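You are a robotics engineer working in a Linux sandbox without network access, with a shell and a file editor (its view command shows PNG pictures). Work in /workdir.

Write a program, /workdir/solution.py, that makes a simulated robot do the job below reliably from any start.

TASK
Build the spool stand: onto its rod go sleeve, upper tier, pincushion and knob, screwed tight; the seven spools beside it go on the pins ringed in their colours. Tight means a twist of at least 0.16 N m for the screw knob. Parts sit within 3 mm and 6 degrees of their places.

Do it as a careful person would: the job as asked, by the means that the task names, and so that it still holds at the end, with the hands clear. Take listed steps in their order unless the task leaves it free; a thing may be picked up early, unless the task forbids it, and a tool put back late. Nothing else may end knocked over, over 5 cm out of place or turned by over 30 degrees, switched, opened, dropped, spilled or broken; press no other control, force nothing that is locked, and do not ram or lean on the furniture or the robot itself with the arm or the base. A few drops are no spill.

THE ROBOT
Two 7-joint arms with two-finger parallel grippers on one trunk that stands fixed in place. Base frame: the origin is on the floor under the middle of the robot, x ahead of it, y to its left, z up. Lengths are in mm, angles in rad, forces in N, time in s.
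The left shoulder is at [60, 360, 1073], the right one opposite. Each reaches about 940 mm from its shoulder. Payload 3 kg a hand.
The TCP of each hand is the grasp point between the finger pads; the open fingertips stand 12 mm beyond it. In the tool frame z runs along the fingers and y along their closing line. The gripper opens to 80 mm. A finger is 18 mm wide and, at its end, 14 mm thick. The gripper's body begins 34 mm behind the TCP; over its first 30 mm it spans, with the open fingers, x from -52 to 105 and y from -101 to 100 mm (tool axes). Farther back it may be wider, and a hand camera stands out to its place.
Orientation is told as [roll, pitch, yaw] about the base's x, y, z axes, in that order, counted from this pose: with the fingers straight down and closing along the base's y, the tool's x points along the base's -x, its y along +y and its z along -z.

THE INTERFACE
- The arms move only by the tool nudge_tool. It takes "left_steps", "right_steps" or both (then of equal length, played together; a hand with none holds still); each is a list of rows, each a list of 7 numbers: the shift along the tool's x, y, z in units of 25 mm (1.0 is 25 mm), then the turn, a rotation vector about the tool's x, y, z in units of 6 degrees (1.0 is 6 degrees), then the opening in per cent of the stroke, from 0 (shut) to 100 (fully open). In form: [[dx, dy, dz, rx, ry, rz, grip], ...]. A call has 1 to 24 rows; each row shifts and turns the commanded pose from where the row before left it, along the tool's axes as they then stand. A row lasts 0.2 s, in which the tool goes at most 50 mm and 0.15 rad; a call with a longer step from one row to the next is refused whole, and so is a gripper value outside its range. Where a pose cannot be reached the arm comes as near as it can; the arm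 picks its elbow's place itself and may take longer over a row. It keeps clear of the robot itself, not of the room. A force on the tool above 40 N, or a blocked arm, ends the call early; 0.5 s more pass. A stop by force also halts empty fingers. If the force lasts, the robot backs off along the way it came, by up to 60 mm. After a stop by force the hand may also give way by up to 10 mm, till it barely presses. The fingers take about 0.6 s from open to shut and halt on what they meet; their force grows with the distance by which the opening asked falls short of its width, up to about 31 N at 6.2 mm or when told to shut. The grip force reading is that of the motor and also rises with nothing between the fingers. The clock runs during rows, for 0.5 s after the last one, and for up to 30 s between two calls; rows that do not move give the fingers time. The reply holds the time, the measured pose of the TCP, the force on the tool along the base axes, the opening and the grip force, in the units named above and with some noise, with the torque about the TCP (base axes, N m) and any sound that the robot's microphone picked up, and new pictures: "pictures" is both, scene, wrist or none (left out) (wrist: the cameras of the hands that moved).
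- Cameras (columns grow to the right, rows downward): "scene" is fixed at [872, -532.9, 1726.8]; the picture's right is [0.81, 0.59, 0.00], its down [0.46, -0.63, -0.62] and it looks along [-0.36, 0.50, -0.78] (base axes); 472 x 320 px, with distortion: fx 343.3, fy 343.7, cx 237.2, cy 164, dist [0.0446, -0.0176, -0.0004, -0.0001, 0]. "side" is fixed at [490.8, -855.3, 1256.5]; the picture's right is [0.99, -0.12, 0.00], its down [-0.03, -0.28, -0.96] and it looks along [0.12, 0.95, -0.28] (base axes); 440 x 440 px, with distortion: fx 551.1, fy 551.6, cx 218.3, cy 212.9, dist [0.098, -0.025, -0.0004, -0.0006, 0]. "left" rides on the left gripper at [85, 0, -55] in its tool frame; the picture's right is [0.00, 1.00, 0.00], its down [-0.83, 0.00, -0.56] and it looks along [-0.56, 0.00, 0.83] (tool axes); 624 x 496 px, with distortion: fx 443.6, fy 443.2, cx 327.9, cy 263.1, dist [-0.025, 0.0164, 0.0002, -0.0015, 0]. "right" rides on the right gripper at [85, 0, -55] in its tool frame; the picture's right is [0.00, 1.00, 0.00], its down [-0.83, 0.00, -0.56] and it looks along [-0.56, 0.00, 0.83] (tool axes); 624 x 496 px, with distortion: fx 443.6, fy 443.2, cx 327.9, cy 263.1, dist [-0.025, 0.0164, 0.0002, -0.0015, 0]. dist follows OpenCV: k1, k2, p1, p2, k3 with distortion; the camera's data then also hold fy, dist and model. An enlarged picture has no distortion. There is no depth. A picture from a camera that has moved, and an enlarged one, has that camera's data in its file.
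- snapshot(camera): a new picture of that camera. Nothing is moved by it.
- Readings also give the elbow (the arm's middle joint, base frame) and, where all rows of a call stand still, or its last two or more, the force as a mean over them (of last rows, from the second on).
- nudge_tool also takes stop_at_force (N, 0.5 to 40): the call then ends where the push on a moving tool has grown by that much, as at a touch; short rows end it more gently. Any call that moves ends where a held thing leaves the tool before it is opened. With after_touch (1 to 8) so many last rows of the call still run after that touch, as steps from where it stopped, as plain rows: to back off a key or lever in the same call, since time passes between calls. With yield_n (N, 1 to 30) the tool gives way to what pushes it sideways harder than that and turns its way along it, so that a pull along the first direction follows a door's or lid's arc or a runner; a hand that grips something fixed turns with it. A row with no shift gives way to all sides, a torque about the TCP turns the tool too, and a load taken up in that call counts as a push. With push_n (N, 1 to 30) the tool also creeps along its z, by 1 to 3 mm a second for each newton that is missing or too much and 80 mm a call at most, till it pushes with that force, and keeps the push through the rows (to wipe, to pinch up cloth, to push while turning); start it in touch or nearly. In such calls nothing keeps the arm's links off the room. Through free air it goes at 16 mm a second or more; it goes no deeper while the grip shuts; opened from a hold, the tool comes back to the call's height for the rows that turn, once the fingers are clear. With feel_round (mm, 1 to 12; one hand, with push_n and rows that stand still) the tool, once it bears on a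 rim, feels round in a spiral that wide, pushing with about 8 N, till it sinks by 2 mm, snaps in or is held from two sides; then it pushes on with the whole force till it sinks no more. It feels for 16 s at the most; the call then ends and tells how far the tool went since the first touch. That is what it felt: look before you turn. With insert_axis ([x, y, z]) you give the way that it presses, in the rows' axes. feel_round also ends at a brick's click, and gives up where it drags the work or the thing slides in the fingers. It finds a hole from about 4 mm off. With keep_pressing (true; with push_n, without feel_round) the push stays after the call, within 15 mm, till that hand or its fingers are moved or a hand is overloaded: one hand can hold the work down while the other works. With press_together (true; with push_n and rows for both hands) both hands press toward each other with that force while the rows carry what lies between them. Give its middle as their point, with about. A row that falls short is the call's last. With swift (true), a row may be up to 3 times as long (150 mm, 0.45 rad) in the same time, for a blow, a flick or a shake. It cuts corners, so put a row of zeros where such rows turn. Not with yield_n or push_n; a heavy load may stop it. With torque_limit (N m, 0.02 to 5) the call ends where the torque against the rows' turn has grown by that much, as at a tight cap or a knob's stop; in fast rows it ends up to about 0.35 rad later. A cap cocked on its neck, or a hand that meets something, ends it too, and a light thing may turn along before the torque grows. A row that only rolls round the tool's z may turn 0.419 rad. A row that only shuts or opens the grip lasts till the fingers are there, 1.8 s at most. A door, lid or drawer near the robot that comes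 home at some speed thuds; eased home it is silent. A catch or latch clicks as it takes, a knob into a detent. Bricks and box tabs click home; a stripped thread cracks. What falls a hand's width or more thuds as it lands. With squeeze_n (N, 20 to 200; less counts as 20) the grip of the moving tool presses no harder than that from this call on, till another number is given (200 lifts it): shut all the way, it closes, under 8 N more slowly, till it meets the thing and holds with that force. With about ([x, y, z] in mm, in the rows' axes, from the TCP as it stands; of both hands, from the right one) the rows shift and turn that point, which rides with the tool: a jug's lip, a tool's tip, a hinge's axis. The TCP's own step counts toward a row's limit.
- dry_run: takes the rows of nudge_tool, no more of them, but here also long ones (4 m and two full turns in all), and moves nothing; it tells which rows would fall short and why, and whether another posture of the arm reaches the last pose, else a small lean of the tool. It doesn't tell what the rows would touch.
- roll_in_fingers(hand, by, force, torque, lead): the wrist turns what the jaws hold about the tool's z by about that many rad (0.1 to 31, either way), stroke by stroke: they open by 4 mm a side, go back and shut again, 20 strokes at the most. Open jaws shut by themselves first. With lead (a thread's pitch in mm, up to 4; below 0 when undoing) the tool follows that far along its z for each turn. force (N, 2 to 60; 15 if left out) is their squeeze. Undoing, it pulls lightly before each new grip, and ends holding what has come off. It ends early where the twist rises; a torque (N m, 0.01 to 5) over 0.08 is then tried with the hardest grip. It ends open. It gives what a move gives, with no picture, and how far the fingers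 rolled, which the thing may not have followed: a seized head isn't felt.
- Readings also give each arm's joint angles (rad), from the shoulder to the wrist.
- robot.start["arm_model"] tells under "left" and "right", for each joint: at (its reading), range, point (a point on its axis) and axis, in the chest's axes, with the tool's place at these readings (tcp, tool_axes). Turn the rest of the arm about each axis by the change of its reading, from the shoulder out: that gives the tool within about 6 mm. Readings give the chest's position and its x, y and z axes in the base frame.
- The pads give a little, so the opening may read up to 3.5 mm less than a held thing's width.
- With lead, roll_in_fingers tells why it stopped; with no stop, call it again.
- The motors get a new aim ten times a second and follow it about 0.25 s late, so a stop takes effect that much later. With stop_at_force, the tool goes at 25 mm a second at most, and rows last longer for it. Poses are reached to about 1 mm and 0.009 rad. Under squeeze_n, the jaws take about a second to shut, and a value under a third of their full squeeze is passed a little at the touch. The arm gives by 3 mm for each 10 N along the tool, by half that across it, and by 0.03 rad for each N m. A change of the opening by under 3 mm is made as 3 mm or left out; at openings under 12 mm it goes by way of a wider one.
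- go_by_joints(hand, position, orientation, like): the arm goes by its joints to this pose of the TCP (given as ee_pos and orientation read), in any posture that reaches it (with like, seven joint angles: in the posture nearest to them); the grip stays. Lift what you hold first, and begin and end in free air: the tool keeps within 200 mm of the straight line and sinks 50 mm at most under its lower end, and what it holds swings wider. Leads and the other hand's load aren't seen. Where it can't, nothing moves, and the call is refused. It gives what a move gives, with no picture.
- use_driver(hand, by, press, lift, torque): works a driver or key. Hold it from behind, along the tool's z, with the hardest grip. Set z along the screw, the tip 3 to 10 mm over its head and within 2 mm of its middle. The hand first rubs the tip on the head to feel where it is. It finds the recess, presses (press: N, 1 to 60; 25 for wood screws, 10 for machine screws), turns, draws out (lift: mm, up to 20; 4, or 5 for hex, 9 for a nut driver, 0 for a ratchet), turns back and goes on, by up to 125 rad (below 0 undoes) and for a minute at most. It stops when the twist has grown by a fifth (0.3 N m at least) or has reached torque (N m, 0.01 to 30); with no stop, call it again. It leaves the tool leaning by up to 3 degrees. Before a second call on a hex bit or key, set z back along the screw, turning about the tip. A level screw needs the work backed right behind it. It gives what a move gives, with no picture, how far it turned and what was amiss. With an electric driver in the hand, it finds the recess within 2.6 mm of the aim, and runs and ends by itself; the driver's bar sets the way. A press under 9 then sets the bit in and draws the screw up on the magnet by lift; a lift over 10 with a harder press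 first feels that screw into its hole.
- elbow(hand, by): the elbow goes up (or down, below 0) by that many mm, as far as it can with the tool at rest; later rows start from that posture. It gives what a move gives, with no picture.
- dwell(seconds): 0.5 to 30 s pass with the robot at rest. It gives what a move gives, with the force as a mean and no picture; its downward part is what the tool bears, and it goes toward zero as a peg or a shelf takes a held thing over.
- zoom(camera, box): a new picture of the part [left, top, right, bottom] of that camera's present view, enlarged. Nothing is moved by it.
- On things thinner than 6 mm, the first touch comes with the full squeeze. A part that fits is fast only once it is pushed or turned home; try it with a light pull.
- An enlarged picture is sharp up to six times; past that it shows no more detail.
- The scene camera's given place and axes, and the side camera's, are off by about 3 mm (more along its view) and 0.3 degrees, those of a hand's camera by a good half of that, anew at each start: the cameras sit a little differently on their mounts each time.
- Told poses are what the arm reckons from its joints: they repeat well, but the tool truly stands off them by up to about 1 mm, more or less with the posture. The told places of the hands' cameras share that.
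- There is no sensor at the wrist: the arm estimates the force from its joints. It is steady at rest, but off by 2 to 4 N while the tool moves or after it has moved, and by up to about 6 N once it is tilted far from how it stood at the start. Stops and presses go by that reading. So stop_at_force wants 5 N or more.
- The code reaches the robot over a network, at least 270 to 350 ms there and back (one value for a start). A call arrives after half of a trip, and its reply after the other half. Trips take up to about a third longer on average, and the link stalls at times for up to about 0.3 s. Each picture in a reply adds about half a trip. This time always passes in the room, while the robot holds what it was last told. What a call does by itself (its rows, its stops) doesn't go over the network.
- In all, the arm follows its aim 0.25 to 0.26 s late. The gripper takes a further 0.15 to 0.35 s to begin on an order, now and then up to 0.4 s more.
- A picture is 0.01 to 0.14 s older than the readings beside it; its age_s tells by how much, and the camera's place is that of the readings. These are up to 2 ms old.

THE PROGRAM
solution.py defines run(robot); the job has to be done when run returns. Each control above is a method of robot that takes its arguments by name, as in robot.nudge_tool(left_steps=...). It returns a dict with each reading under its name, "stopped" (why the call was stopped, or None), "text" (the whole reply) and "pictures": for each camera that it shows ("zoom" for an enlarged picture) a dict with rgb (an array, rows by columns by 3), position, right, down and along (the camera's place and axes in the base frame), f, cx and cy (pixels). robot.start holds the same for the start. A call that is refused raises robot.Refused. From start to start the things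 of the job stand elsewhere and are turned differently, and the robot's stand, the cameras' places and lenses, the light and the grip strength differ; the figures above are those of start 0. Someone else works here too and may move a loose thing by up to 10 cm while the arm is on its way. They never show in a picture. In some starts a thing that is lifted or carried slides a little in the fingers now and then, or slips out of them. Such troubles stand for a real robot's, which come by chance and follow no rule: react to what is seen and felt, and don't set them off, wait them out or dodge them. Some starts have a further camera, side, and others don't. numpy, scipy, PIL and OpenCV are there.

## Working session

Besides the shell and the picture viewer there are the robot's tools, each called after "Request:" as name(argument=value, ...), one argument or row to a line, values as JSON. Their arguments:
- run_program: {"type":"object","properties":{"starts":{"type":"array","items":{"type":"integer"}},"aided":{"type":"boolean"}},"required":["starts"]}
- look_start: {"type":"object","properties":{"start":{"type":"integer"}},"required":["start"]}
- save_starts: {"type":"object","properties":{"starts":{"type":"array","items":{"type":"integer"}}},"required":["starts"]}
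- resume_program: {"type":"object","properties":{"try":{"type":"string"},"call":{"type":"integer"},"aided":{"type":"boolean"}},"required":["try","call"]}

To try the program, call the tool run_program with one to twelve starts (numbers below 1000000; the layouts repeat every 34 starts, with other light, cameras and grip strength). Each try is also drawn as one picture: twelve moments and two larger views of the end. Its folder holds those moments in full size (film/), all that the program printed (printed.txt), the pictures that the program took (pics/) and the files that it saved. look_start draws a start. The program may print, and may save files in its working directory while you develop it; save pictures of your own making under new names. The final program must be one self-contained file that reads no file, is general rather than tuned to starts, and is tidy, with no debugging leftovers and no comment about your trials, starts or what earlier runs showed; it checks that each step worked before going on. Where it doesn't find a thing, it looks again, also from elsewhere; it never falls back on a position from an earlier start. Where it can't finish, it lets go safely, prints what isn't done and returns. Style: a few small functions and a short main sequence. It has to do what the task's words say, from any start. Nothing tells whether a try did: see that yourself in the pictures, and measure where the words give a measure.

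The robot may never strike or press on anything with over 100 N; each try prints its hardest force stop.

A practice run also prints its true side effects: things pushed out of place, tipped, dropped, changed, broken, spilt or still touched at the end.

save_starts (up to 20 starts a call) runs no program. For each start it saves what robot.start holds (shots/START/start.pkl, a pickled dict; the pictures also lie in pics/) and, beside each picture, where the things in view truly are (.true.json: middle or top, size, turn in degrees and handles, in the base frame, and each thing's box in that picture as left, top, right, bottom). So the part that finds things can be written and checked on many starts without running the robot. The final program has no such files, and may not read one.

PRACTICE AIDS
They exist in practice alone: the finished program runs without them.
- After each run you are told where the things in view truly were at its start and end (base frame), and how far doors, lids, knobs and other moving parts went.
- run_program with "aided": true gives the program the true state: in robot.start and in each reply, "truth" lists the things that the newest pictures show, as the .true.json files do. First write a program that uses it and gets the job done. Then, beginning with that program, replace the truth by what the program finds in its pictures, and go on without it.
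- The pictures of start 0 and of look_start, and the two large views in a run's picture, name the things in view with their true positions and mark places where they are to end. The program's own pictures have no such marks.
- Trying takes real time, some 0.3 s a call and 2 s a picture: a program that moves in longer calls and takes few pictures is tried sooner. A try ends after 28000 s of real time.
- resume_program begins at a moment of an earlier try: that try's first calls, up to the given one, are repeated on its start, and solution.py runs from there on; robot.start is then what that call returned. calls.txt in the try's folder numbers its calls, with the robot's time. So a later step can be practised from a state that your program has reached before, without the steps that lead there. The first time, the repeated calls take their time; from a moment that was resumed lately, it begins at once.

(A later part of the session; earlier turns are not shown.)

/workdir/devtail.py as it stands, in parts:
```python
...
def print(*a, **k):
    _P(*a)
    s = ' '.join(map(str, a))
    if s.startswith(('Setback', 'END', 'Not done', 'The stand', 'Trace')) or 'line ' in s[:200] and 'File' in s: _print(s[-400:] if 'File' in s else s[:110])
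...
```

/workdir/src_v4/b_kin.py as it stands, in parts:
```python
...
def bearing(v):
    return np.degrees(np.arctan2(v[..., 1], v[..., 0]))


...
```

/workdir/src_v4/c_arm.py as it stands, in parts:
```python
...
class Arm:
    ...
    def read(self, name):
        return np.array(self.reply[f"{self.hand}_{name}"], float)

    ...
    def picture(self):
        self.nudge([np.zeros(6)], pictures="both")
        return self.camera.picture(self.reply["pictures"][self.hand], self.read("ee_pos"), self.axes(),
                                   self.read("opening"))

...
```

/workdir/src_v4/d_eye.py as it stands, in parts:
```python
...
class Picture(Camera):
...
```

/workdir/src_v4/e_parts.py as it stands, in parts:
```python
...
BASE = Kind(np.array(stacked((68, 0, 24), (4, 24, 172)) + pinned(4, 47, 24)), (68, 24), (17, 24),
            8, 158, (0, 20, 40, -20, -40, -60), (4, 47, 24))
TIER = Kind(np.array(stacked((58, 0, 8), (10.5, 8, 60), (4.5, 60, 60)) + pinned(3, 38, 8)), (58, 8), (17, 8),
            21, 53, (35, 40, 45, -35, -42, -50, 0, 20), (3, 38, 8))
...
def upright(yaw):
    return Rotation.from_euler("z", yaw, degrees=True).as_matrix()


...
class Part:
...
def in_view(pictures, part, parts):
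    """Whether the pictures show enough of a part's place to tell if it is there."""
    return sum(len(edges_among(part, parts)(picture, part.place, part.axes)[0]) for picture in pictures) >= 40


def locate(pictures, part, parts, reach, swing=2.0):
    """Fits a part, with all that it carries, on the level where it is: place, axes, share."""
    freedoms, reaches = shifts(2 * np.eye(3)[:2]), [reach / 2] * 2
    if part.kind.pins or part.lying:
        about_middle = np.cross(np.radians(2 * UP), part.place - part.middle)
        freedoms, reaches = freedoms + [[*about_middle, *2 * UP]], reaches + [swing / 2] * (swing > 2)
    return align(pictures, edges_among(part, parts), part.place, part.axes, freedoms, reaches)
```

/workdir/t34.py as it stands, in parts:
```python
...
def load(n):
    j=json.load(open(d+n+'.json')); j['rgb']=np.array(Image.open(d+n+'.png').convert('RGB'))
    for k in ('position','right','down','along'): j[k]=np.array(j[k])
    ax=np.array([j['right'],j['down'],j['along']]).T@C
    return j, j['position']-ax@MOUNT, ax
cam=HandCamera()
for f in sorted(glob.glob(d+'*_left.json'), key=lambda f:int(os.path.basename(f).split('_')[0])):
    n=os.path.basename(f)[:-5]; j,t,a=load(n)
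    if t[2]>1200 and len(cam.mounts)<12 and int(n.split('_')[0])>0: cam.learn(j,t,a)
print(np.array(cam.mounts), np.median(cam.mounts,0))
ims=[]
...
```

```bash
cd /workdir; cut -c1-420 runs/029_start236/log.txt
```

```text
scene 37 12 base [752.  76.] slee^ [752.  76.] tier^ [752.  76.] gree^ [777.  47.] oran^ [766. 112.] purp^ [715.  70.] pinc^ [752.  76.] red ^ [711.  99.] blue^ [730.  35.] yell^ [794.  54.] whit^ [775. 118.] knob [653. -34.]
trim 0.0
MOVE call 38 knob seat left take [653. -34. 927.   0.   0.] leave [ 752.   76. 1087.    0.    0.] cost 7
   38 way to [653. -34. 997.   0.   0.] level 1265
   43  1323s sight knob         at [652.5 -33.1 910. ] d [-0.6  0.8  0. ] tilt 0.0 share 0.66 err [ 0.5  0.9 -0.8] truetilt 0
     c47 {} pos [652.4 -32.1 997.3] ori [ 0.1 -0.1  0.1] F [0.5 0.3 1.1] q [ 0.22  0.62  0.48  1.44 -0.3   1.16  0.75] open 28.8 | None
        aim [652.5 -33.1 997.    0.    0. ] lag [-0.1  1.   0.3]
     c48 {'pictures': 'both'} pos [652.4 -32.2 997.1] ori [ 0.1 -0.1  0.1] F [0.4 0.2 1.2] q [ 0.22  0.62  0.48  1.44 -0.3   1.16  0.75] open 28.8 | None
   48  1333s load  knob         at [652.8 -32.2 980. ] d [ 0.  -0.1 -0.2] tilt 0.0 share 0.62 err [-0.2  0.8 -0.7] truetilt 0
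   48 way to [ 752.   76. 1111.    0.    0.] level 1111
     c49 {} pos [ 652.3  -32.6 1110.7] ori [0.1 0.  0.1] F [-0.5  0.2  1.5] q [ 0.25  0.57  0.49  1.22 -0.26  1.41  0.72] open 28.8 | None
        aim [ 652.5  -33.1 1111.     0.     0. ] lag [-0.2  0.5 -0.3]
     c50 {} pos [ 752.5   77.  1111.2] ori [ 0.1 -0.1  0.1] F [0.3 0.3 1.8] q [ 0.18  0.76  0.41  0.88 -0.28  1.54  0.49] open 28.8 | None
        aim [ 752.5   76.5 1111.     0.     0. ] lag [0.  0.5 0.2]
     c51 {'pictures': 'both'} pos [ 752.3   77.  1111. ] ori [ 0.1 -0.1  0.1] F [0.6 0.4 2.7] q [ 0.18  0.76  0.41  0.88 -0.28  1.54  0.49] open 28.8 | None
   51  1340s load  knob         at [ 752.7   77.  1093.9] d [-0.2  0.  -0.2] tilt 0.0 share 0.65 err [ 0.7  0.  -0.8] truetilt 0
   51  1340s sight base         at [752.3  76.8 910. ] d [-0.1  0.3  0. ] tilt 0.0 share 0.54 err [0.3 0.8 0. ] truetilt 0
     c52 {} pos [ 751.5   77.  1109. ] ori [0.1 0.  0.1] F [ 0.  -0.9  1.4] q [ 0.17  0.76  0.41  0.9  -0.28  1.53  0.49] open 28.8 | None
        aim [ 751.9   76.8 1109.1    0.     0.1] lag [-0.4  0.2 -0.1]
     c53 {} pos [ 751.6   77.1 1107.1] ori [ 0.1 -0.1  0.1] F [0.5 0.9 1.8] q [ 0.17  0.75  0.41  0.91 -0.28  1.53  0.49] open 29.1 | None
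        aim [ 752.2   76.7 1106.2    0.     0.1] lag [-0.6  0.4  0.9]
     c54 {} pos [ 752.2   77.  1103.6] ori [ 0.1 -0.1  0.1] F [-0.5  0.7  0.7] q [ 0.17  0.76  0.41  0.91 -0.28  1.52  0.49] open 29.1 | None
        aim [ 752.4   76.4 1103.2    0.     0.1] lag [-0.2  0.6  0.4]
     c55 {} pos [ 752.5   77.1 1102.9] ori [ 0.1 -0.1  0.1] F [-0.1  1.2  0.4] q [ 0.17  0.75  0.41  0.92 -0.28  1.52  0.49] open 29.1 | None
        aim [ 752.2   76.3 1102.7    0.     0.1] lag [0.3 0.8 0.2]
     c56 {'stop_at_force': 6.0} pos [ 751.6   76.4 1095.5] ori [ 0.1 -0.1  0.1] F [-0.4  0.1  1. ] q [ 0.16  0.74  0.41  0.95 -0.28  1.49  0.5 ] open 28.8 | stopped in row 6 (left hand): the force on the tool changed by as much as was asked; the commanded pose now lies on the row's line, as far along as the tool got
        aim [ 752.2   76.3 1095.5    0.     0.1] lag [-0.6  0.1  0. ]
     c57 {'stop_at_force': 6.0} pos [ 751.6   76.4 1095.5] ori [ 0.1 -0.1  0.1] F [-0.3 -0.2  2.1] q [ 0.17  0.74  0.41  0.95 -0.28  1.49  0.5 ] open 28.8 | stopped in row 2 (left hand): the force on the tool changed by as much as was asked; the commanded pose now lies on the row's line, as far along as the tool got
        aim [ 752.2   76.3 1095.5    0.     0.1] lag [-0.6  0.1  0. ]
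   57  1348s lowered left 8.4
     c58 {'hand': 'left', 'by': 20, 'force': 20, 'torque': 0.08, 'lead': np.float64(1.25)} pos [ 752.3   76.7 1092.1] ori [  1.   -0.3 139.9] F [-0.3 -0.6  1. ] q [ 0.06  0.81  0.62  0.92 -0.42  1.53 -3.3 ] open 45.3 | None
         time_s: 1414.1 / left_ee_pos: [752.3, 76.7, 1092.1] / left_orientation: [0.017, -0.005, 2.442] / left_contact_force: [-0.3, -0.6, 1.0] / left_mean force: [-0.46, -0.59, 0.85] / left_ft_torque: [0.04, -0.16, 0.22] / left_opening: 45.3 / left_grip_force: 0.0 / left_joint angles: [0.059, 0.806, 0.625, 0.923, -0.419, 1.529, -3.297] / left_elbow: [331.0, 295.1, 1244.1] / right_ee_pos: [252.0, -359.8, 1264.7] / ri
     c59 {'hand': 'left', 'by': 20, 'force': 20, 'torque': 0.08, 'lead': np.float64(1.25)} pos [ 751.5   76.2 1090.1] ori [  0.4  -0.6 139.8] F [-1.2 -0.3  0.6] q [ 0.09  0.79  0.56  0.93 -0.38  1.52 -3.31] open 45.0 | None
         time_s: 1475.7 / left_ee_pos: [751.5, 76.2, 1090.1] / left_orientation: [0.007, -0.01, 2.44] / left_contact_force: [-1.2, -0.3, 0.6] / left_mean force: [-0.87, -0.05, -0.19] / left_ft_torque: [-0.03, -0.35, -0.06] / left_opening: 45.0 / left_grip_force: 0.1 / left_joint angles: [0.094, 0.789, 0.559, 0.93, -0.382, 1.52, -3.309] / left_elbow: [328.1, 291.2, 1245.8] / right_ee_pos: [252.0, -359.8, 1264.7] / rig
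   !! stopped 60 the twist at the wrist rose to the torque asked for
     c60 {'hand': 'left', 'by': 20, 'force': 20, 'torque': 0.08, 'lead': np.float64(1.25)} pos [ 751.5   75.7 1087.3] ori [ -1.2  -0.1 -97. ] F [-0.6 -0.4  2.3] q [ 0.26  0.75  0.25  0.93 -0.16  1.5  -1.24] open 45.6 | the twist at the wrist rose to the torque asked for
         time_s: 1530.0 / left_ee_pos: [751.5, 75.7, 1087.3] / left_orientation: [-0.021, -0.002, -1.693] / left_contact_force: [-0.6, -0.4, 2.3] / left_mean force: [-0.54, -0.42, 2.3] / left_ft_torque: [-0.01, -0.1, -0.09] / left_opening: 45.6 / left_grip_force: 0.1 / left_joint angles: [0.255, 0.75, 0.246, 0.929, -0.157, 1.499, -1.243] / left_elbow: [319.9, 272.0, 1250.0] / right_ee_pos: [252.0, -359.8, 1264.7] / r
  TWIST True 20:-0.03 20:-0.03 17:0.20 13:0.27 10:0.37 6:0.32 3:0.56 -1:0.41 -4:0.46 -5:0.07
   74  1553s sight base         at [751.9  76.2 910. ] d [-0.4 -0.6  0. ] tilt 0.0 share 0.58 err [0.9 0.2 0. ] truetilt 0
   74  1553s sight knob         at [ 752.    75.8 1070. ] d [ 0.1 -0.3  0. ] tilt 0.0 share 0.66 err [ 1.  -0.2 -1.8] truetilt 0
   74 way to [ 252.  360. 1265.    0.    0.] level 1265
   74 way to [ 252.  360. 1265.    0.    0.] level 1265
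The stand is built and its knob is tight.
END calls 77 time 1560.2 cpu 56
```

```bash
cd /workdir; export OMP_NUM_THREADS=1; cat > t36.py <<'E'
exec(open('t34.py').read().split("ims=[]")[0].replace("print(np.array","(np.array"))
for f in sorted(glob.glob(d+'*_left.json')+glob.glob(d+'*_right.json'), key=lambda f:int(os.path.basename(f).split('_')[0])):
    n=os.path.basename(f)[:-5]; j,t,a=load(n)
    if int(n.split('_')[0])>445: break
    p=cam.picture(j,t,a,31) if 'left' in n else Picture(j,j['position'])
    s='%-10s tcp %s'%(n,t.round(0))
    for kind,z,yaws in ((BASE,910,(140,152,164)),(TIER,988,(-62,-50,-38))):
        b=Part('b',kind,np.array([755,74.,z]),upright(yaws[1]))
        if in_view([p],b,[b]):
            fits=[locate([p],replace(b,axes=upright(y)),[],12,8) for y in yaws]
            pl,ax,sh=max(fits,key=lambda f:f[2])
            if sh>.33: s+='  %s %s yaw %.0f sh %.2f'%('base' if kind is BASE else 'tier',pl[:2].round(1),bearing(ax[:,0]),sh)
    if 'sh' in s: print(s,flush=True)
E
time python t36.py
```

```text
000_left   tcp [ 580.  311. 1227.]  tier [767.   60.7] yaw -44 sh 0.34
002_left   tcp [ 580.  311. 1231.]  tier [762.5  62.1] yaw -49 sh 0.35
020_left   tcp [ 615.  287. 1270.]  tier [762.8  77.1] yaw -33 sh 0.35
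026_left   tcp [ 559.   25. 1270.]  tier [761.7  73.7] yaw -58 sh 0.45
035_right  tcp [ 636. -231. 1271.]  base [772.1  85.3] yaw 174 sh 0.39
048_left   tcp [ 795.   81. 1140.]  base [752.4  74.1] yaw 172 sh 0.37
060_left   tcp [ 752.   76. 1104.]  base [753.4  76.9] yaw 152 sh 0.66
069_right  tcp [ 770.  -94. 1026.]  base [751.3  74.7] yaw 152 sh 0.66
075_right  tcp [ 771.  -94. 1027.]  base [751.5  74.8] yaw 152 sh 0.67
081_right  tcp [ 689.   11. 1100.]  base [751.8  75.6] yaw 152 sh 0.62
094_right  tcp [ 752.   70. 1036.]  base [751.5  75. ] yaw 152 sh 0.39
103_left   tcp [ 752.  211. 1019.]  base [753.7  76.8] yaw 152 sh 0.63
119_left   tcp [ 624.    6. 1003.]  base [753.9  77.3] yaw 152 sh 0.68
127_right  tcp [ 616.    4. 1019.]  base [757.9  80.4] yaw 152 sh 0.45
132_right  tcp [ 616.    4. 1019.]  base [758.6  79.5] yaw 151 sh 0.36
137_right  tcp [ 793.   46. 1016.]  base [750.2  80.7] yaw 152 sh 0.34
155_left   tcp [ 868.  224. 1020.]  base [752.5  78.2] yaw 152 sh 0.68
160_left   tcp [ 867.  225. 1020.]  base [752.7  78.8] yaw 152 sh 0.65
164_left   tcp [ 774.  124. 1017.]  base [752.8  76.1] yaw 152 sh 0.57
173_left   tcp [ 773.  126. 1014.]  base [753.1  76.4] yaw 152 sh 0.47  tier [759.9  63.7] yaw -63 sh 0.45
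181_left   tcp [ 626.  193. 1018.]  base [753.9  76.8] yaw 151 sh 0.47
186_left   tcp [ 625.  192. 1018.]  base [753.6  76.6] yaw 151 sh 0.48
192_left   tcp [ 732.   35. 1015.]  base [754.   77.2] yaw 152 sh 0.43
200_left   tcp [ 731.   36. 1015.]  base [753.6  77.1] yaw 152 sh 0.39
209_right  tcp [ 609.  264. 1019.]  base [757.5  75.5] yaw 152 sh 0.50  tier [752.9  87.4] yaw -29 sh 0.57
214_right  tcp [ 608.  265. 1019.]  base [758.1  75.4] yaw 151 sh 0.51  tier [748.1  84.7] yaw -42 sh 0.62
249_left   tcp [ 749.   80. 1147.]  tier [765.   84.1] yaw -56 sh 0.33
284_left   tcp [ 644.  146. 1003.]  base [753.9  76.9] yaw 152 sh 0.37
292_right  tcp [ 633.  144. 1018.]  tier [777.8  70.3] yaw -37 sh 0.47
297_right  tcp [ 634.  145. 1017.]  tier [775.7  70.2] yaw -37 sh 0.50
302_right  tcp [ 775.   39. 1075.]  tier [749.1  80.6] yaw -48 sh 0.47
311_right  tcp [ 776.   41. 1078.]  tier [749.1  80.8] yaw -49 sh 0.36
320_left   tcp [ 645.   64. 1019.]  tier [754.6  77.1] yaw -49 sh 0.64
338_left   tcp [ 507.  236. 1270.]  base [753.9  75.6] yaw 152 sh 0.39  tier [752.3  76.8] yaw -49 sh 0.83
340_left   tcp [ 648.  205. 1270.]  base [754.3  61.3] yaw 136 sh 0.37  tier [751.9  77.3] yaw -49 sh 0.57
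342_left   tcp [ 551.   98. 1270.]  base [753.7  77.3] yaw 152 sh 0.40  tier [751.9  77.6] yaw -49 sh 0.70
344_left   tcp [ 679.   30. 1269.]  base [752.5  77.1] yaw 147 sh 0.42  tier [751.6  77.1] yaw -49 sh 0.58
353_right  tcp [ 524. -189. 1271.]  base [751.   79.4] yaw 151 sh 0.46  tier [747.9  77.3] yaw -50 sh 0.86
355_right  tcp [ 661. -146. 1270.]  tier [748.   75.9] yaw -48 sh 0.48
357_right  tcp [ 555.  -48. 1271.]  base [748.7  76.4] yaw 166 sh 0.37  tier [748.   76.7] yaw -49 sh 0.66
366_left   tcp [ 664.  -23. 1018.]  base [754.1  77.3] yaw 152 sh 0.40
376_left   tcp [ 765.  114. 1078.]  tier [753.2  77.7] yaw -49 sh 0.42
384_left   tcp [ 765.  113. 1078.]  tier [753.1  77.4] yaw -49 sh 0.37
392_left   tcp [ 696.  223. 1018.]  base [753.8  76.8] yaw 152 sh 0.39  tier [751.3  78.1] yaw -59 sh 0.44
397_left   tcp [ 695.  223. 1018.]  base [753.3  77.2] yaw 152 sh 0.38  tier [749.9  79.1] yaw -59 sh 0.45
402_left   tcp [ 714.   70. 1076.]  tier [753.2  77.2] yaw -49 sh 0.34
real	0m24.082s
user	0m18.503s
sys	0m3.265s
```

```bash
cd /workdir; cat src/h_order.py src/hw_watch.py
```

```text
# ---------------------------------------------------------------- choosing the next move

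def seat_of(part):
    """Where a part belongs. The tier is turned so that one of its pins faces the robot."""
    foot = part.host.place + part.host.axes @ part.seat
    turn = bearing(-foot) - bearing(part.axes[:, 0]) if part.kind is TIER else None
    length = PIN_LENGTH if part.kind is SPOOL else BASE.height - part.seat[2]
    return Site(foot, length + MARGIN + 2, host=part.host, turn=turn)


def next_part(parts):
    """The part whose turn it is: the tier covers the lower pins, and far pins come first."""
    def spools(host):
        return sorted((part for part in parts.values() if part.kind is SPOOL and part.host is parts[host]),
                      key=lambda spool: -np.linalg.norm(seat_of(spool).foot))
    order = [parts["sleeve"], *spools("base"), parts["tier"], *spools("tier"), parts["pincushion"], parts["knob"]]
    return next((part for part in order if not part.mounted), None)


def outlook(parts, clutter, base_site=None):
    """Builds the stand in thought: for each loose part its seat, and what is in the way by then."""
    parts, ahead = deepcopy(parts), {}
    base = parts["base"]
    if base_site:
        base.put(base_site.foot, upright(base_site.turn) @ base.axes)
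    while part := next_part(parts):
        seat = seat_of(part)
        ahead[part.name] = seat, np.vstack([clutter, posts_of(base.family())])
        part.axes = upright(seat.turn or 0) @ part.axes
        part.mount()
    return ahead


def cheapest(grips):
    return min(costs.min(initial=np.inf) for _, costs in grips)


class Planner:
    """Knows the parts, the clutter and the free spots of the counter, and picks the moves."""

    def __init__(self, arms):
        self.arms, self.parts, self.clutter, self.spots = arms, {}, None, None
        self.good_base_place, self.base_shifts, self.knob_tight = np.zeros(3), 0, False
        self.failures, self.least_ease = Counter(), EASE

    def posts(self, *left_out):
        gone = [member for part in left_out for member in part.family()]
        return np.vstack([self.clutter, posts_of(part for part in self.parts.values() if part not in gone)])

    def loose(self):
        return [part for part in self.parts.values() if part.host and not part.mounted]

    def site_of(self, part):
        """Where a part is. From beside something tall, which may overhang, it leaves aslant."""
        tall = self.clutter[self.clutter[:, 3] > COUNTER + HOVER]
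        if part.lying:
            return Site(part.middle, along=bearing(part.axes[:, 2]))
        if part.host and room_among(part.place[None], tall)[0] < part.kind.radius + MARGIN / 2:
            return Site(part.place, 45.0, 40.0)
        return Site(part.place)

    def grips(self, kind, site, posts, own=()):
        return [stances(arm, kind, site, posts, own, self.least_ease) for arm in self.arms]

    def takes(self, part, posts):
        return self.grips(part.kind, self.site_of(part), posts, part.family())

    def trim_clutter(self):
        """The map errs on the safe side; beside a part that can't be taken otherwise, that margin is given up."""
        mapped, trims = self.clutter, np.zeros(len(self.clutter))
        for part in self.loose():
            near = np.linalg.norm(mapped[:, :2] - part.place[:2], axis=1) < 150
            for trim in (0, 4, 8, 12, 0):
                self.clutter = mapped - np.outer(np.maximum(trims, trim * near), [0, 0, 1, 1])
                if cheapest(self.takes(part, self.posts(*self.loose()))) < 20:
                    break
            trims = np.maximum(trims, trim * near)

    def moves(self, part, target, takes, leaves):
        """The ways from these grips to those; one like a move that has failed costs more."""
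        moves = [Move(arm, part, part.kind, self.site_of(part), target, take, leave,
                      cost + 15 * self.failures[part.name, arm.hand, take[4]])
                 for arm, *grips in zip(self.arms, takes, leaves)
                 for take, leave, cost in pairings(part, target, *grips)]
        return [move for move in moves if move.cost < 50]

    def first_sound(self, moves):
        ranked = sorted(moves, key=lambda move: move.cost)[:10]
        return next((move for move in ranked if rehearse(move, self.posts(move.part))), None)

    def direct(self, part, site):
        posts = self.posts(part)
        if site.host or room_among(site.foot[None], posts)[0] > part.kind.radius + MARGIN:
            return self.first_sound(self.moves(part, site, self.takes(part, posts), self.grips(part.kind, site, posts)))
        return None

    def free_spots(self, part):
        """Spots for a part, the roomiest and nearest to the robot first, well apart."""
        room = np.minimum(self.spots[:, 2], room_among(self.spots, self.posts())) - part.kind.radius
        merit = np.where(room > 22, np.minimum(room, 60) - 0.2 * np.linalg.norm(self.spots[:, :2], axis=1), -np.inf)
        while np.isfinite(merit.max(initial=-np.inf)):
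            spot = self.spots[np.argmax(merit), :2]
            merit[np.linalg.norm(self.spots[:, :2] - spot, axis=1) < 55] = -np.inf
            yield np.array([*spot, COUNTER])

    def park(self, part, in_the_way=lambda part: False):
        """A move to a free spot from which the part can go on to its seat."""
        posts, (seat, posts_then) = self.posts(part), outlook(self.parts, self.clutter)[part.name]
        takes, moves = self.takes(part, posts), []
        if cheapest(takes) == np.inf:
            return None
        leaves = self.grips(part.kind, seat, posts if part is next_part(self.parts) else posts_then)
        for count, spot in enumerate(self.free_spots(part)):
            if count > 12 and moves or cheapest(leaves) == np.inf:
                break
            parked = replace(part, place=spot, axes=np.eye(3) if part.lying else part.axes)
            if not in_the_way(parked):
                there = self.grips(part.kind, Site(spot), np.vstack([posts, posts_then[len(self.clutter):]]))
                onward = [move.cost for move in self.moves(parked, seat, there, leaves)]
                moves += [replace(move, cost=move.cost + min(onward))
                          for move in self.moves(part, Site(spot), takes, there) if onward]
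        return self.first_sound(moves)

    def fetch(self, part):
        """Carries a lying part by its ends into the open, to lie there pointing at the robot."""
        ends = replace(part.kind, width=part.kind.height, tilts=(0, 15, 30, -15, -30, -45, -55), endwise=True)
        posts, moves = self.posts(part), []
        takes = self.grips(ends, self.site_of(part), posts)
        for spot in islice(self.free_spots(part), 8):
            site = Site(spot + ends.radius * UP, along=bearing(spot))
            onward = cheapest(self.grips(part.kind, site, posts))
            moves += [replace(move, kind=ends, cost=move.cost + onward)
                      for move in self.moves(part, site, takes, self.grips(ends, site, posts)) if onward < 20]
        return self.first_sound(moves)

    def clear_way(self, part, site=None, depth=2):
        """Parks a loose part that is in the way of the best grips of this one."""
        fixed = self.posts(part, *self.loose())
        takes = self.takes(part, fixed)
        wanted = [(cost + 25, [pose]) for poses, costs in takes for pose, cost in zip(poses, costs)]
        if site:
            moves = self.moves(part, site, takes, self.grips(part.kind, site, fixed))
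            wanted += [(move.cost, [move.take, move.leave]) for move in moves]
        options = []
        for cost, poses in sorted(wanted, key=lambda want: want[0])[:60]:
            def in_the_way(other, poses=np.array(poses)):
                return hand_room(poses, part.kind, posts_of([other]), True).min() < MARGIN
            blockers = [other for other in self.loose() if other is not part and in_the_way(other)]
            options += [(cost + 8 * len(blockers), other, in_the_way) for other in blockers]
        tried = set()
        for _, other, in_the_way in sorted(options, key=lambda option: option[0]):
            if other not in tried:
                tried.add(other)
                if move := self.park(other, in_the_way) or (depth > 1 and self.clear_way(other, None, depth - 1)):
                    return move
        return None

    def near_stand(self):
        return [part for part in self.loose() if np.linalg.norm(part.place - self.parts["base"].place) < 260]

    def hardships(self, base_site=None):
        """The costs of the best grips at the seats, and of the parts beside the bare base."""
        ahead = outlook(self.parts, self.clutter, base_site)
        for name in reversed(ahead):
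            yield cheapest(self.grips(self.parts[name].kind, *ahead[name]))
        for part in self.near_stand():
            yield min(cheapest(self.takes(part, next(iter(ahead.values()))[1])), 90)

    def base_sites(self):
        """Places on the counter for the base, nearer to the robot, and their prices: the less change the better."""
        base = self.parts["base"]
        toward = [unit((arm.kin.shoulder - base.place) * [1, 1, 0]) for arm in self.arms]
        reaches, swings = ((43, 0), (85, 40), (130, 60)), (0.0, -22.5, 22.5, 45.0)
        for (reach, price), turn, way in product(reaches, swings, (*toward, sum(toward))):
            foot = base.place + reach * unit(way)
            if (self.spots[:, 2] - np.linalg.norm(self.spots[:, :2] - foot[:2], axis=1)).max() > BASE.radius:
                yield Site(foot, 5.0, turn=turn), price + abs(turn) / 5 + 30 * (turn > 30)

    def shift_base(self, to_beat):
        """Draws the base to where the rest of the job is easiest, if that costs less than `to_beat`."""
        base, options = self.parts["base"], []
        if self.base_shifts >= 4 or self.parts["pincushion"].mounted:
            return None
        for site, price in self.base_sites():
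            totals = list(takewhile(lambda total: total < to_beat, accumulate(self.hardships(site), initial=price)))
            if len(totals) > len(self.loose()) + len(self.near_stand()):
                options.append((totals[-1], site))
                to_beat = min(to_beat, totals[-1] + 15)
        options.sort(key=lambda option: option[0])
        moves = (self.direct(base, site) or self.clear_way(base, site) for _, site in options)
        return next(filter(None, moves), None)

    def settle_base(self):
        """Shifts the base where the job is hard or impossible as it stands."""
        place = self.parts["base"].place
        if np.linalg.norm(place - self.good_base_place) > 15:
            costs = list(self.hardships())
            if max(costs) > 16 and (move := self.shift_base(sum(costs) - 10)):
                return move
            self.good_base_place = place
        return None

    def rescue(self):
        """Parks a part that the growing stand would make hard to reach."""
        ahead = outlook(self.parts, self.clutter)
        for part in self.near_stand():
            later = cheapest(self.takes(part, ahead[part.name][1]))
            if later > 9 and later > cheapest(self.takes(part, self.posts(*self.loose()))) + 4:
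                if move := self.park(part) or self.clear_way(part):
                    return move
        return None

    def regrip(self, knob):
        """A move that begins and ends at the knob's seat."""
        site = replace(seat_of(knob), rise=40.0)
        grips = self.grips(KNOB, site, self.posts(knob))
        return self.first_sound(replace(move, source=site) for move in self.moves(knob, site, grips, grips))

    def unfinished(self):
        """The part to work on, or None once the job is done."""
        return next_part(self.parts) or (None if self.knob_tight else self.parts["knob"])

    def move_for(self, part):
        if part.mounted:
            return self.regrip(part)
        seat = seat_of(part)
        return (self.settle_base() or self.rescue() or self.direct(part, seat) or self.park(part)
                or part.lying and self.fetch(part) or self.clear_way(part, seat) or self.shift_base(np.inf))

    def next_move(self):
        """The best move; only if there is none may an arm go nearer to the end of its reach."""
        move = self.move_for(self.unfinished())
        if not move:
            self.least_ease = EASE / 4
            move = self.move_for(self.unfinished())
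            self.least_ease = EASE
        return move

    def note_failed(self, move):
        self.failures[move.part.name, move.arm.hand, move.take[4]] += 1

    def note_done(self, move):
        if move.part.kind is BASE:
            self.good_base_place, self.base_shifts = move.part.place, self.base_shifts + 1


# ---------------------------------------------------------------- noticing what has been moved

def silhouette(camera, shape, place=np.zeros(3), axes=np.eye(3)):
    """The pixels that a shape covers, and those right beside them."""
    mask = np.zeros(camera.usable.shape, np.uint8)
    for x, y, radius, bottom, top in shape:
        rim = [x, y, 0] + radius * heading(np.arange(0.0, 360.0, 30.0))
        pixels = camera.pixels(place + np.vstack([rim + bottom * UP, rim + top * UP]) @ axes.T)
        cv2.fillConvexPoly(mask, cv2.convexHull(pixels.round().astype(np.int32)), 1)
    return cv2.dilate(mask, np.ones((5, 5))) > 0


def silhouette_of(camera, part):
    return silhouette(camera, part.whole_shape(), part.place, part.axes)


def likeness(a, b):
    """Correlation of two patches of edge directions, which light and shade hardly change."""
    return (a * b).sum() / np.sqrt((a * a).sum() * (b * b).sum() + 1e-6)


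class Watch:
    """Compares the fixed camera's pictures, part by part, with one taken before the move."""

    def __init__(self, robot, planner):
        self.robot, self.planner = robot, planner
        self.before, self.open_before, self.alarms = None, None, 0

    def view(self, shot):
        picture = Picture(shot, np.array(shot["position"]))
        return picture, ~silhouette(picture, np.vstack([arm.cylinders() for arm in self.planner.arms]))

    def snapshot(self):
        return self.robot.snapshot(camera="scene")["pictures"]["scene"]

    def forget(self):
        self.before = None

    def renew(self, busy=None):
        """Checks a new picture and keeps it as the one to compare with."""
        shot = self.snapshot()
        self.check(shot, busy)
        self.before, self.open_before = self.view(shot)

    def expect_to_move(self, part):
        self.open_before &= ~silhouette_of(self.before, part)

    def likenesses(self, shot, busy):
        now, open_now = self.view(shot)
        open_now &= self.open_before & (now.usable > 0) & ~(silhouette_of(now, busy) if busy else np.False_)
        for part in self.planner.parts.values():
            outline_px = silhouette_of(now, part)
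            pixels = outline_px & open_now
            if not part.mounted and pixels.sum() > min(0.7 * outline_px.sum(), 700):
                yield part.name, likeness(self.before.field[pixels], now.field[pixels])

    def check(self, shot, busy=None):
        """Raises a setback if something other than the busy part has changed, but not thrice in one move."""
        if self.before and self.alarms < 2:
            for name, like in self.likenesses(shot, busy):
                if like < 0.45:
                    self.alarms += 1
                    raise Setback(f"the {name} seems to have been moved")
```

```bash
cd /workdir; export OMP_NUM_THREADS=1; ls -l --time-style=full-iso runs/029_start236/{solution.py,all.pkl,views_37.pkl,film.png} runs/028_start236/{solution.py,views_37.pkl,all.pkl}; python - <<'E'
import pickle, glob, re, numpy as np
np.set_printoptions(suppress=True, precision=1)
for d in sorted(glob.glob('runs/026_*')+glob.glob('runs/025_*')):
    fs=sorted(glob.glob(d+'/c*_rest.pkl'), key=lambda f:int(re.findall(r'c(\d+)_rest',f)[0]))
    if not fs: continue
    P={n:(p,a,m) for n,p,a,m in pickle.load(open(fs[-1],'rb'))['parts']}
    b=P['base'][0]
    s=' '.join('%s %s'%(n[:4],(P[n][0]-b)[:2]) for n in ('sleeve','tier','pincushion') if P[n][2])
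    r=[np.linalg.norm((p-(b if p[2]<950 else P['tier'][0]))[:2])-(47 if p[2]<950 else 38) for n,(p,a,m) in P.items() if 'spool' in n and m]
    print(d[5:],s,'spools radial',np.array(r))
print()
for d in sorted(glob.glob('runs/02[0-6]_*')+glob.glob('runs/019_*')):
    try: L=open(d+'/log.txt').read().split('MOVE')
    except OSError: continue
    v=[re.findall(r'lowered left (\S+)',m) +(['OK'] if 'TWIST' in m else []) for m in L if ' knob seat' in m.split('\n')[0]]
    print(d[5:], v, end=' | ')
E
echo; for s in 205 230; do echo == $s; cat runs/027_start$s/printed.txt; done
```

```text
-rw-r--r-- 1 agent agent  1724058 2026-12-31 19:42:39.756936735 +0000 runs/028_start236/all.pkl
-rw-r--r-- 1 agent agent    96996 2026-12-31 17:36:10.569705056 +0000 runs/028_start236/solution.py
-rw-r--r-- 1 agent agent 13625151 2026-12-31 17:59:47.964960915 +0000 runs/028_start236/views_37.pkl
-rw-r--r-- 1 agent agent    99885 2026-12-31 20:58:41.201129129 +0000 runs/029_start236/all.pkl
-rw-r--r-- 1 agent agent  1638069 1970-01-01 00:00:00.000000000 +0000 runs/029_start236/film.png
-rw-r--r-- 1 agent agent    98593 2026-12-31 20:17:55.583142638 +0000 runs/029_start236/solution.py
-rw-r--r-- 1 agent agent 13625151 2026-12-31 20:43:56.169091799 +0000 runs/029_start236/views_37.pkl
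025_start104 slee [-0.1  0.1] tier [-0.9 -0.8] pinc [-0.5 -0.2] spools radial [-0.1  0.2  0.   0.7  1.  -1.   0.2]
025_start106 slee [0. 0.] tier [-0.5 -0.2] pinc [-0.4 -0.9] spools radial [ 0.2 -0.4 -0.  -0.2  0.2 -0.5 -0.4]
025_start112 slee [ 0.1 -0.2] tier [-0.1 -0.1] pinc [ 0.1 -0.2] spools radial [ 0.5  0.  -0.1  0.  -0.1 -0.   0.3]
025_start122 slee [-0.1  0.3] tier [0.  0.2] pinc [-0.1 -0.2] spools radial [ 0.3 -0.2 -0.1 -0.2 -0.4 -0.5 -0.1]
026_start207 slee [0.1 0.4] tier [ 1.3 -0.4] pinc [1.9 0.4] spools radial [ 0.1  0.   0.2  0.4 -0.3 -0.3  0.1]
026_start211 slee [ 0.2 -0.1] tier [-2.1 -0.5] pinc [-1.  -0.6] spools radial [-0.1 -0.1 -0.3 -0.   0.1  0.3  0.3]
026_start215 slee [-0.6  0. ] tier [-0.5 -0.9] pinc [ 0.2 -0.3] spools radial [-0.1 -0.2 -0.3  0.3  0.2  0.5 -0.7]
026_start216 slee [0. 0.] tier [0.7 0.3] pinc [-0.1  0.3] spools radial [-0.   0.5  0.1 -0.1 -0.2  0.1 -0.2]
026_start217 slee [ 0.2 -0.1] tier [-0.1 -0.8] pinc [-0.1  0.1] spools radial [ 0.4  0.2  0.3  0.3 -0.5 -0.1 -0.2]
026_start219 slee [-0.2  0.7] tier [0.4 0.4] pinc [ 0.4 -0.3] spools radial [ 0.2  0.3 -0.7  0.2 -0.1 -0.   0.1]
026_start221 slee [-0.1  0.3] tier [-1.7 -0.6] pinc [-0.9  0. ] spools radial [-0.3  0.4  0.1 -0.5 -0.   0.2  0.2]
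026_start222 slee [0. 0.] tier [-1.1  1.3] pinc [-0.5  0.4] spools radial [-0.1  0.3 -0.1  0.  -0.4  0.6 -1.4]
026_start223 slee [ 0.1 -0.3] tier [ 0.8 -0.5] pinc [-0.  -0.4] spools radial [ 0.2  0.2  0.2  0.5  0.1 -0.1  0.4]
026_start225 slee [-0.4 -0.8] tier [ 0.6 -0.1] pinc [-0.3  0.2] spools radial [-0.1  0.1  0.2  0.3  0.2 -0.7  0.7]
026_start232 slee [-0.8 -0.2] tier [0.7 0.3] pinc [0.7 0.2] spools radial [-0.4  0.2 -0.1 -0.1 -0.1  0.2  0.1]
026_start235 slee [0.  0.2] tier [ 0.4 -0.4] pinc [-0.3  0.5] spools radial [-0.2  0.  -0.2  0.1  0.2  0.3 -0.4]

019_start13 [] | 019_start15 [['8.4', 'OK']] | 019_start16 [['8.2', 'OK']] | 019_start17 [['8.1', 'OK']] | 019_start18 [['8.4', 'OK']] | 019_start19 [['8.5', 'OK']] | 019_start20 [['11.7', '8.5', 'OK']] | 019_start21 [] | 019_start22 [['8.1', 'OK']] | 019_start3 [['11.2', '8.2', 'OK']] | 019_start31 [['5.0', '5.0'], ['8.1', '8.1'], ['7.6', '7.6'], ['3.6'], ['3.8'], ['7.9', '7.8'], ['2.9'], ['6.5', '6.4'], ['7.9', '7.9']] | 019_start7 [['8.6', 'OK']] | 020_start100 [['8.2', 'OK']] | 020_start101 [['8.2', 'OK']] | 020_start68 [['8.3', 'OK']] | 020_start69 [['11.0', '8.6', 'OK']] | 020_start76 [['8.5', 'OK']] | 020_start89 [['8.4', 'OK']] | 020_start91 [['11.2', '7.8', 'OK']] | 020_start92 [['8.4', 'OK']] | 020_start93 [['11.3', '8.0', 'OK']] | 020_start94 [['8.5', 'OK']] | 020_start98 [['11.1', '8.6', 'OK']] | 020_start99 [] | 021_start11 [] | 021_start13 [] | 021_start15 [] | 021_start17 [] | 021_start18 [] | 021_start19 [] | 021_start3 [] | 021_start33 [] | 021_start7 [] | 021_start8 [] | 022_start11 [['12.0', '7.9', 'OK']] | 022_start13 [['8.5', 'OK']] | 022_start17 [] | 022_start7 [['8.5', 'OK']] | 023_start104 [['8.2', 'OK']] | 023_start106 [['8.4', 'OK']] | 023_start107 [['8.1', 'OK']] | 023_start108 [['8.4', 'OK']]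 | 023_start111 [['9.9', '7.8', 'OK']] | 023_start112 [['8.8', 'OK']] | 023_start116 [['8.5', 'OK']] | 023_start118 [['8.5', 'OK']] | 023_start122 [['8.7', 'OK']] | 023_start124 [['7.8', 'OK']] | 023_start129 [['8.3', 'OK']] | 023_start131 [['8.4', 'OK']] | 024_start104 [] | 024_start106 [] | 024_start122 [] | 024_start131 [] | 025_start104 [['12.6', '9.6', '1.3'], ['12.2', '9.8', '1.4'], ['8.3'], ['OK']] | 025_start106 [['8.5'], ['OK']] | 025_start112 [[], ['OK']] | 025_start122 [[], ['OK']] | 026_start207 [['10.0', '8.7', 'OK']] | 026_start211 [['11.7', '8.7', 'OK']] | 026_start215 [['8.6', 'OK']] | 026_start216 [['11.1', '8.9', 'OK']] | 026_start217 [['8.3', 'OK']] | 026_start219 [['8.4', 'OK']] | 026_start221 [['11.6', '8.6', 'OK']] | 026_start222 [['12.5', '9.7', 'OK']] | 026_start223 [['8.4', 'OK']] | 026_start225 [['8.3', 'OK']] | 026_start232 [['8.2', 'OK']] | 026_start235 [['8.8', 'OK']] | 
== 205
Setback: the base seems to have been moved
The stand is built and its knob is tight.
== 230
Setback: the yellow spool is not where it was
Setback: the yellow spool does not go onto its seat
Setback: the base is not where it was
The stand is built and its knob is tight.
```

```bash
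cd /workdir; export OMP_NUM_THREADS=1; python - <<'E'
import pickle, json, glob, os, numpy as np
from scipy.spatial.transform import Rotation
np.set_printoptions(suppress=True, precision=2)
A=pickle.load(open('runs/029_start236/all.pkl','rb')); PD=np.diag([-1.,1,-1])
for h in ('left','right'):
    R=[r for n,name,k,r in A if k.get('pictures') and h+'_steps' in k]
    for f in sorted(glob.glob('runs/029_start236/pics/*_%s.json'%h))[:5]:
        j=json.load(open(f)); o=[]
        for r in R:
            ax=Rotation.from_euler('xyz',r[h+'_orientation']).as_matrix()@PD
            o.append(ax.T@(np.array(j['position'])-r[h+'_ee_pos']))
        print(f[-16:],min(o,key=lambda v:np.linalg.norm(v-[85,0,-55])))
d='runs/027_start236/pics/'
for f in sorted(glob.glob(d+'*_left.json')+glob.glob(d+'*_right.json'), key=lambda f:int(os.path.basename(f).split('_')[0])):
    n=int(os.path.basename(f).split('_')[0])
    if 215<n<445: j=json.load(open(f)); print(os.path.basename(f)[:-5], j['position'], np.round(j['along'],2))
E
```

```text
cs/559_left.json [ 83.55   0.3  -54.42]
cs/568_left.json [ 85.09   0.44 -53.42]
cs/570_left.json [ 85.39   0.44 -53.32]
cs/572_left.json [ 85.33   0.32 -53.22]
cs/574_left.json [ 85.16  -0.17 -53.3 ]
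s/563_right.json [ 86.2   0.5 -54.7]
s/583_right.json [ 84.66   0.05 -56.21]
s/585_right.json [ 84.56  -0.42 -55.97]
s/587_right.json [ 84.56  -0.12 -56.07]
s/589_right.json [ 84.59  -0.45 -55.75]
219_right [607.3, 98.9, 1019.1] [ 0.9   0.   -0.43]
228_right [609.4, 99.0, 1019.1] [ 0.9   0.   -0.43]
236_left [578.7, -97.6, 1010.2] [ 0.97 -0.13 -0.18]
241_left [584.6, -97.5, 1010.8] [ 0.97 -0.13 -0.19]
246_left [715.2, 239.6, 1084.8] [ 0.6  -0.78 -0.19]
249_left [689.7, 158.2, 1124.5] [ 0.6  -0.78 -0.19]
260_left [691.9, 155.2, 1074.2] [ 0.6  -0.78 -0.19]
269_left [596.2, 339.6, 1071.7] [ 0.56  0.   -0.83]
278_left [558.6, 146.3, 1072.3] [ 0.56 -0.   -0.83]
284_left [558.7, 146.3, 1056.2] [ 0.56 -0.   -0.83]
292_right [534.2, 130.7, 1003.9] [ 0.95  0.13 -0.28]
297_right [535.2, 131.5, 1003.0] [ 0.95  0.13 -0.28]
302_right [775.0, -60.8, 1061.5] [ 0.    0.96 -0.28]
311_right [775.8, -58.3, 1063.5] [ 0.    0.96 -0.27]
320_left [557.8, 113.9, 1022.2] [ 0.78 -0.45 -0.43]
330_left [330.1, 469.2, 1370.1] [ 0.15  0.23 -0.96]
332_left [462.6, 503.1, 1370.2] [ 0.25  0.28 -0.93]
334_left [440.1, 368.4, 1369.5] [ 0.21  0.18 -0.96]
336_left [576.6, 366.8, 1370.7] [ 0.32  0.2  -0.93]
338_left [520.3, 241.9, 1369.7] [ 0.25  0.12 -0.96]
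340_left [651.7, 205.3, 1370.3] [ 0.36  0.11 -0.93]
342_left [565.5, 100.4, 1369.5] [ 0.27  0.05 -0.96]
344_left [683.3, 29.3, 1369.5] [ 0.37  0.02 -0.93]
349_right [467.8, -327.0, 1370.5] [ 0.22 -0.16 -0.96]
351_right [603.6, -314.0, 1370.9] [ 0.33 -0.17 -0.93]
353_right [537.3, -194.4, 1370.9] [ 0.26 -0.09 -0.96]
355_right [664.7, -146.9, 1370.8] [ 0.36 -0.08 -0.93]
357_right [569.4, -49.2, 1370.3] [ 0.27 -0.03 -0.96]
366_left [579.3, -33.8, 1071.2] [ 0.56  0.07 -0.83]
371_left [578.6, -33.6, 1071.7] [ 0.56  0.08 -0.83]
376_left [722.3, 40.0, 1131.2] [ 0.28  0.49 -0.83]
384_left [721.9, 39.1, 1131.1] [ 0.28  0.49 -0.83]
392_left [596.9, 236.6, 1021.3] [ 0.89 -0.12 -0.43]
397_left [595.7, 236.5, 1021.0] [ 0.89 -0.12 -0.43]
402_left [613.9, 70.1, 1079.6] [ 0.9   0.   -0.43]
411_left [614.1, 70.4, 1080.0] [ 0.9   0.   -0.44]
419_right [681.1, -243.2, 1006.4] [ 0.9   0.   -0.43]
424_right [681.6, -243.4, 1006.0] [ 0.9   0.   -0.43]
427_right [652.5, 74.2, 1119.5] [ 0.9   0.   -0.43]
438_right [652.2, 76.1, 1118.5] [ 0.9   0.   -0.43]
```

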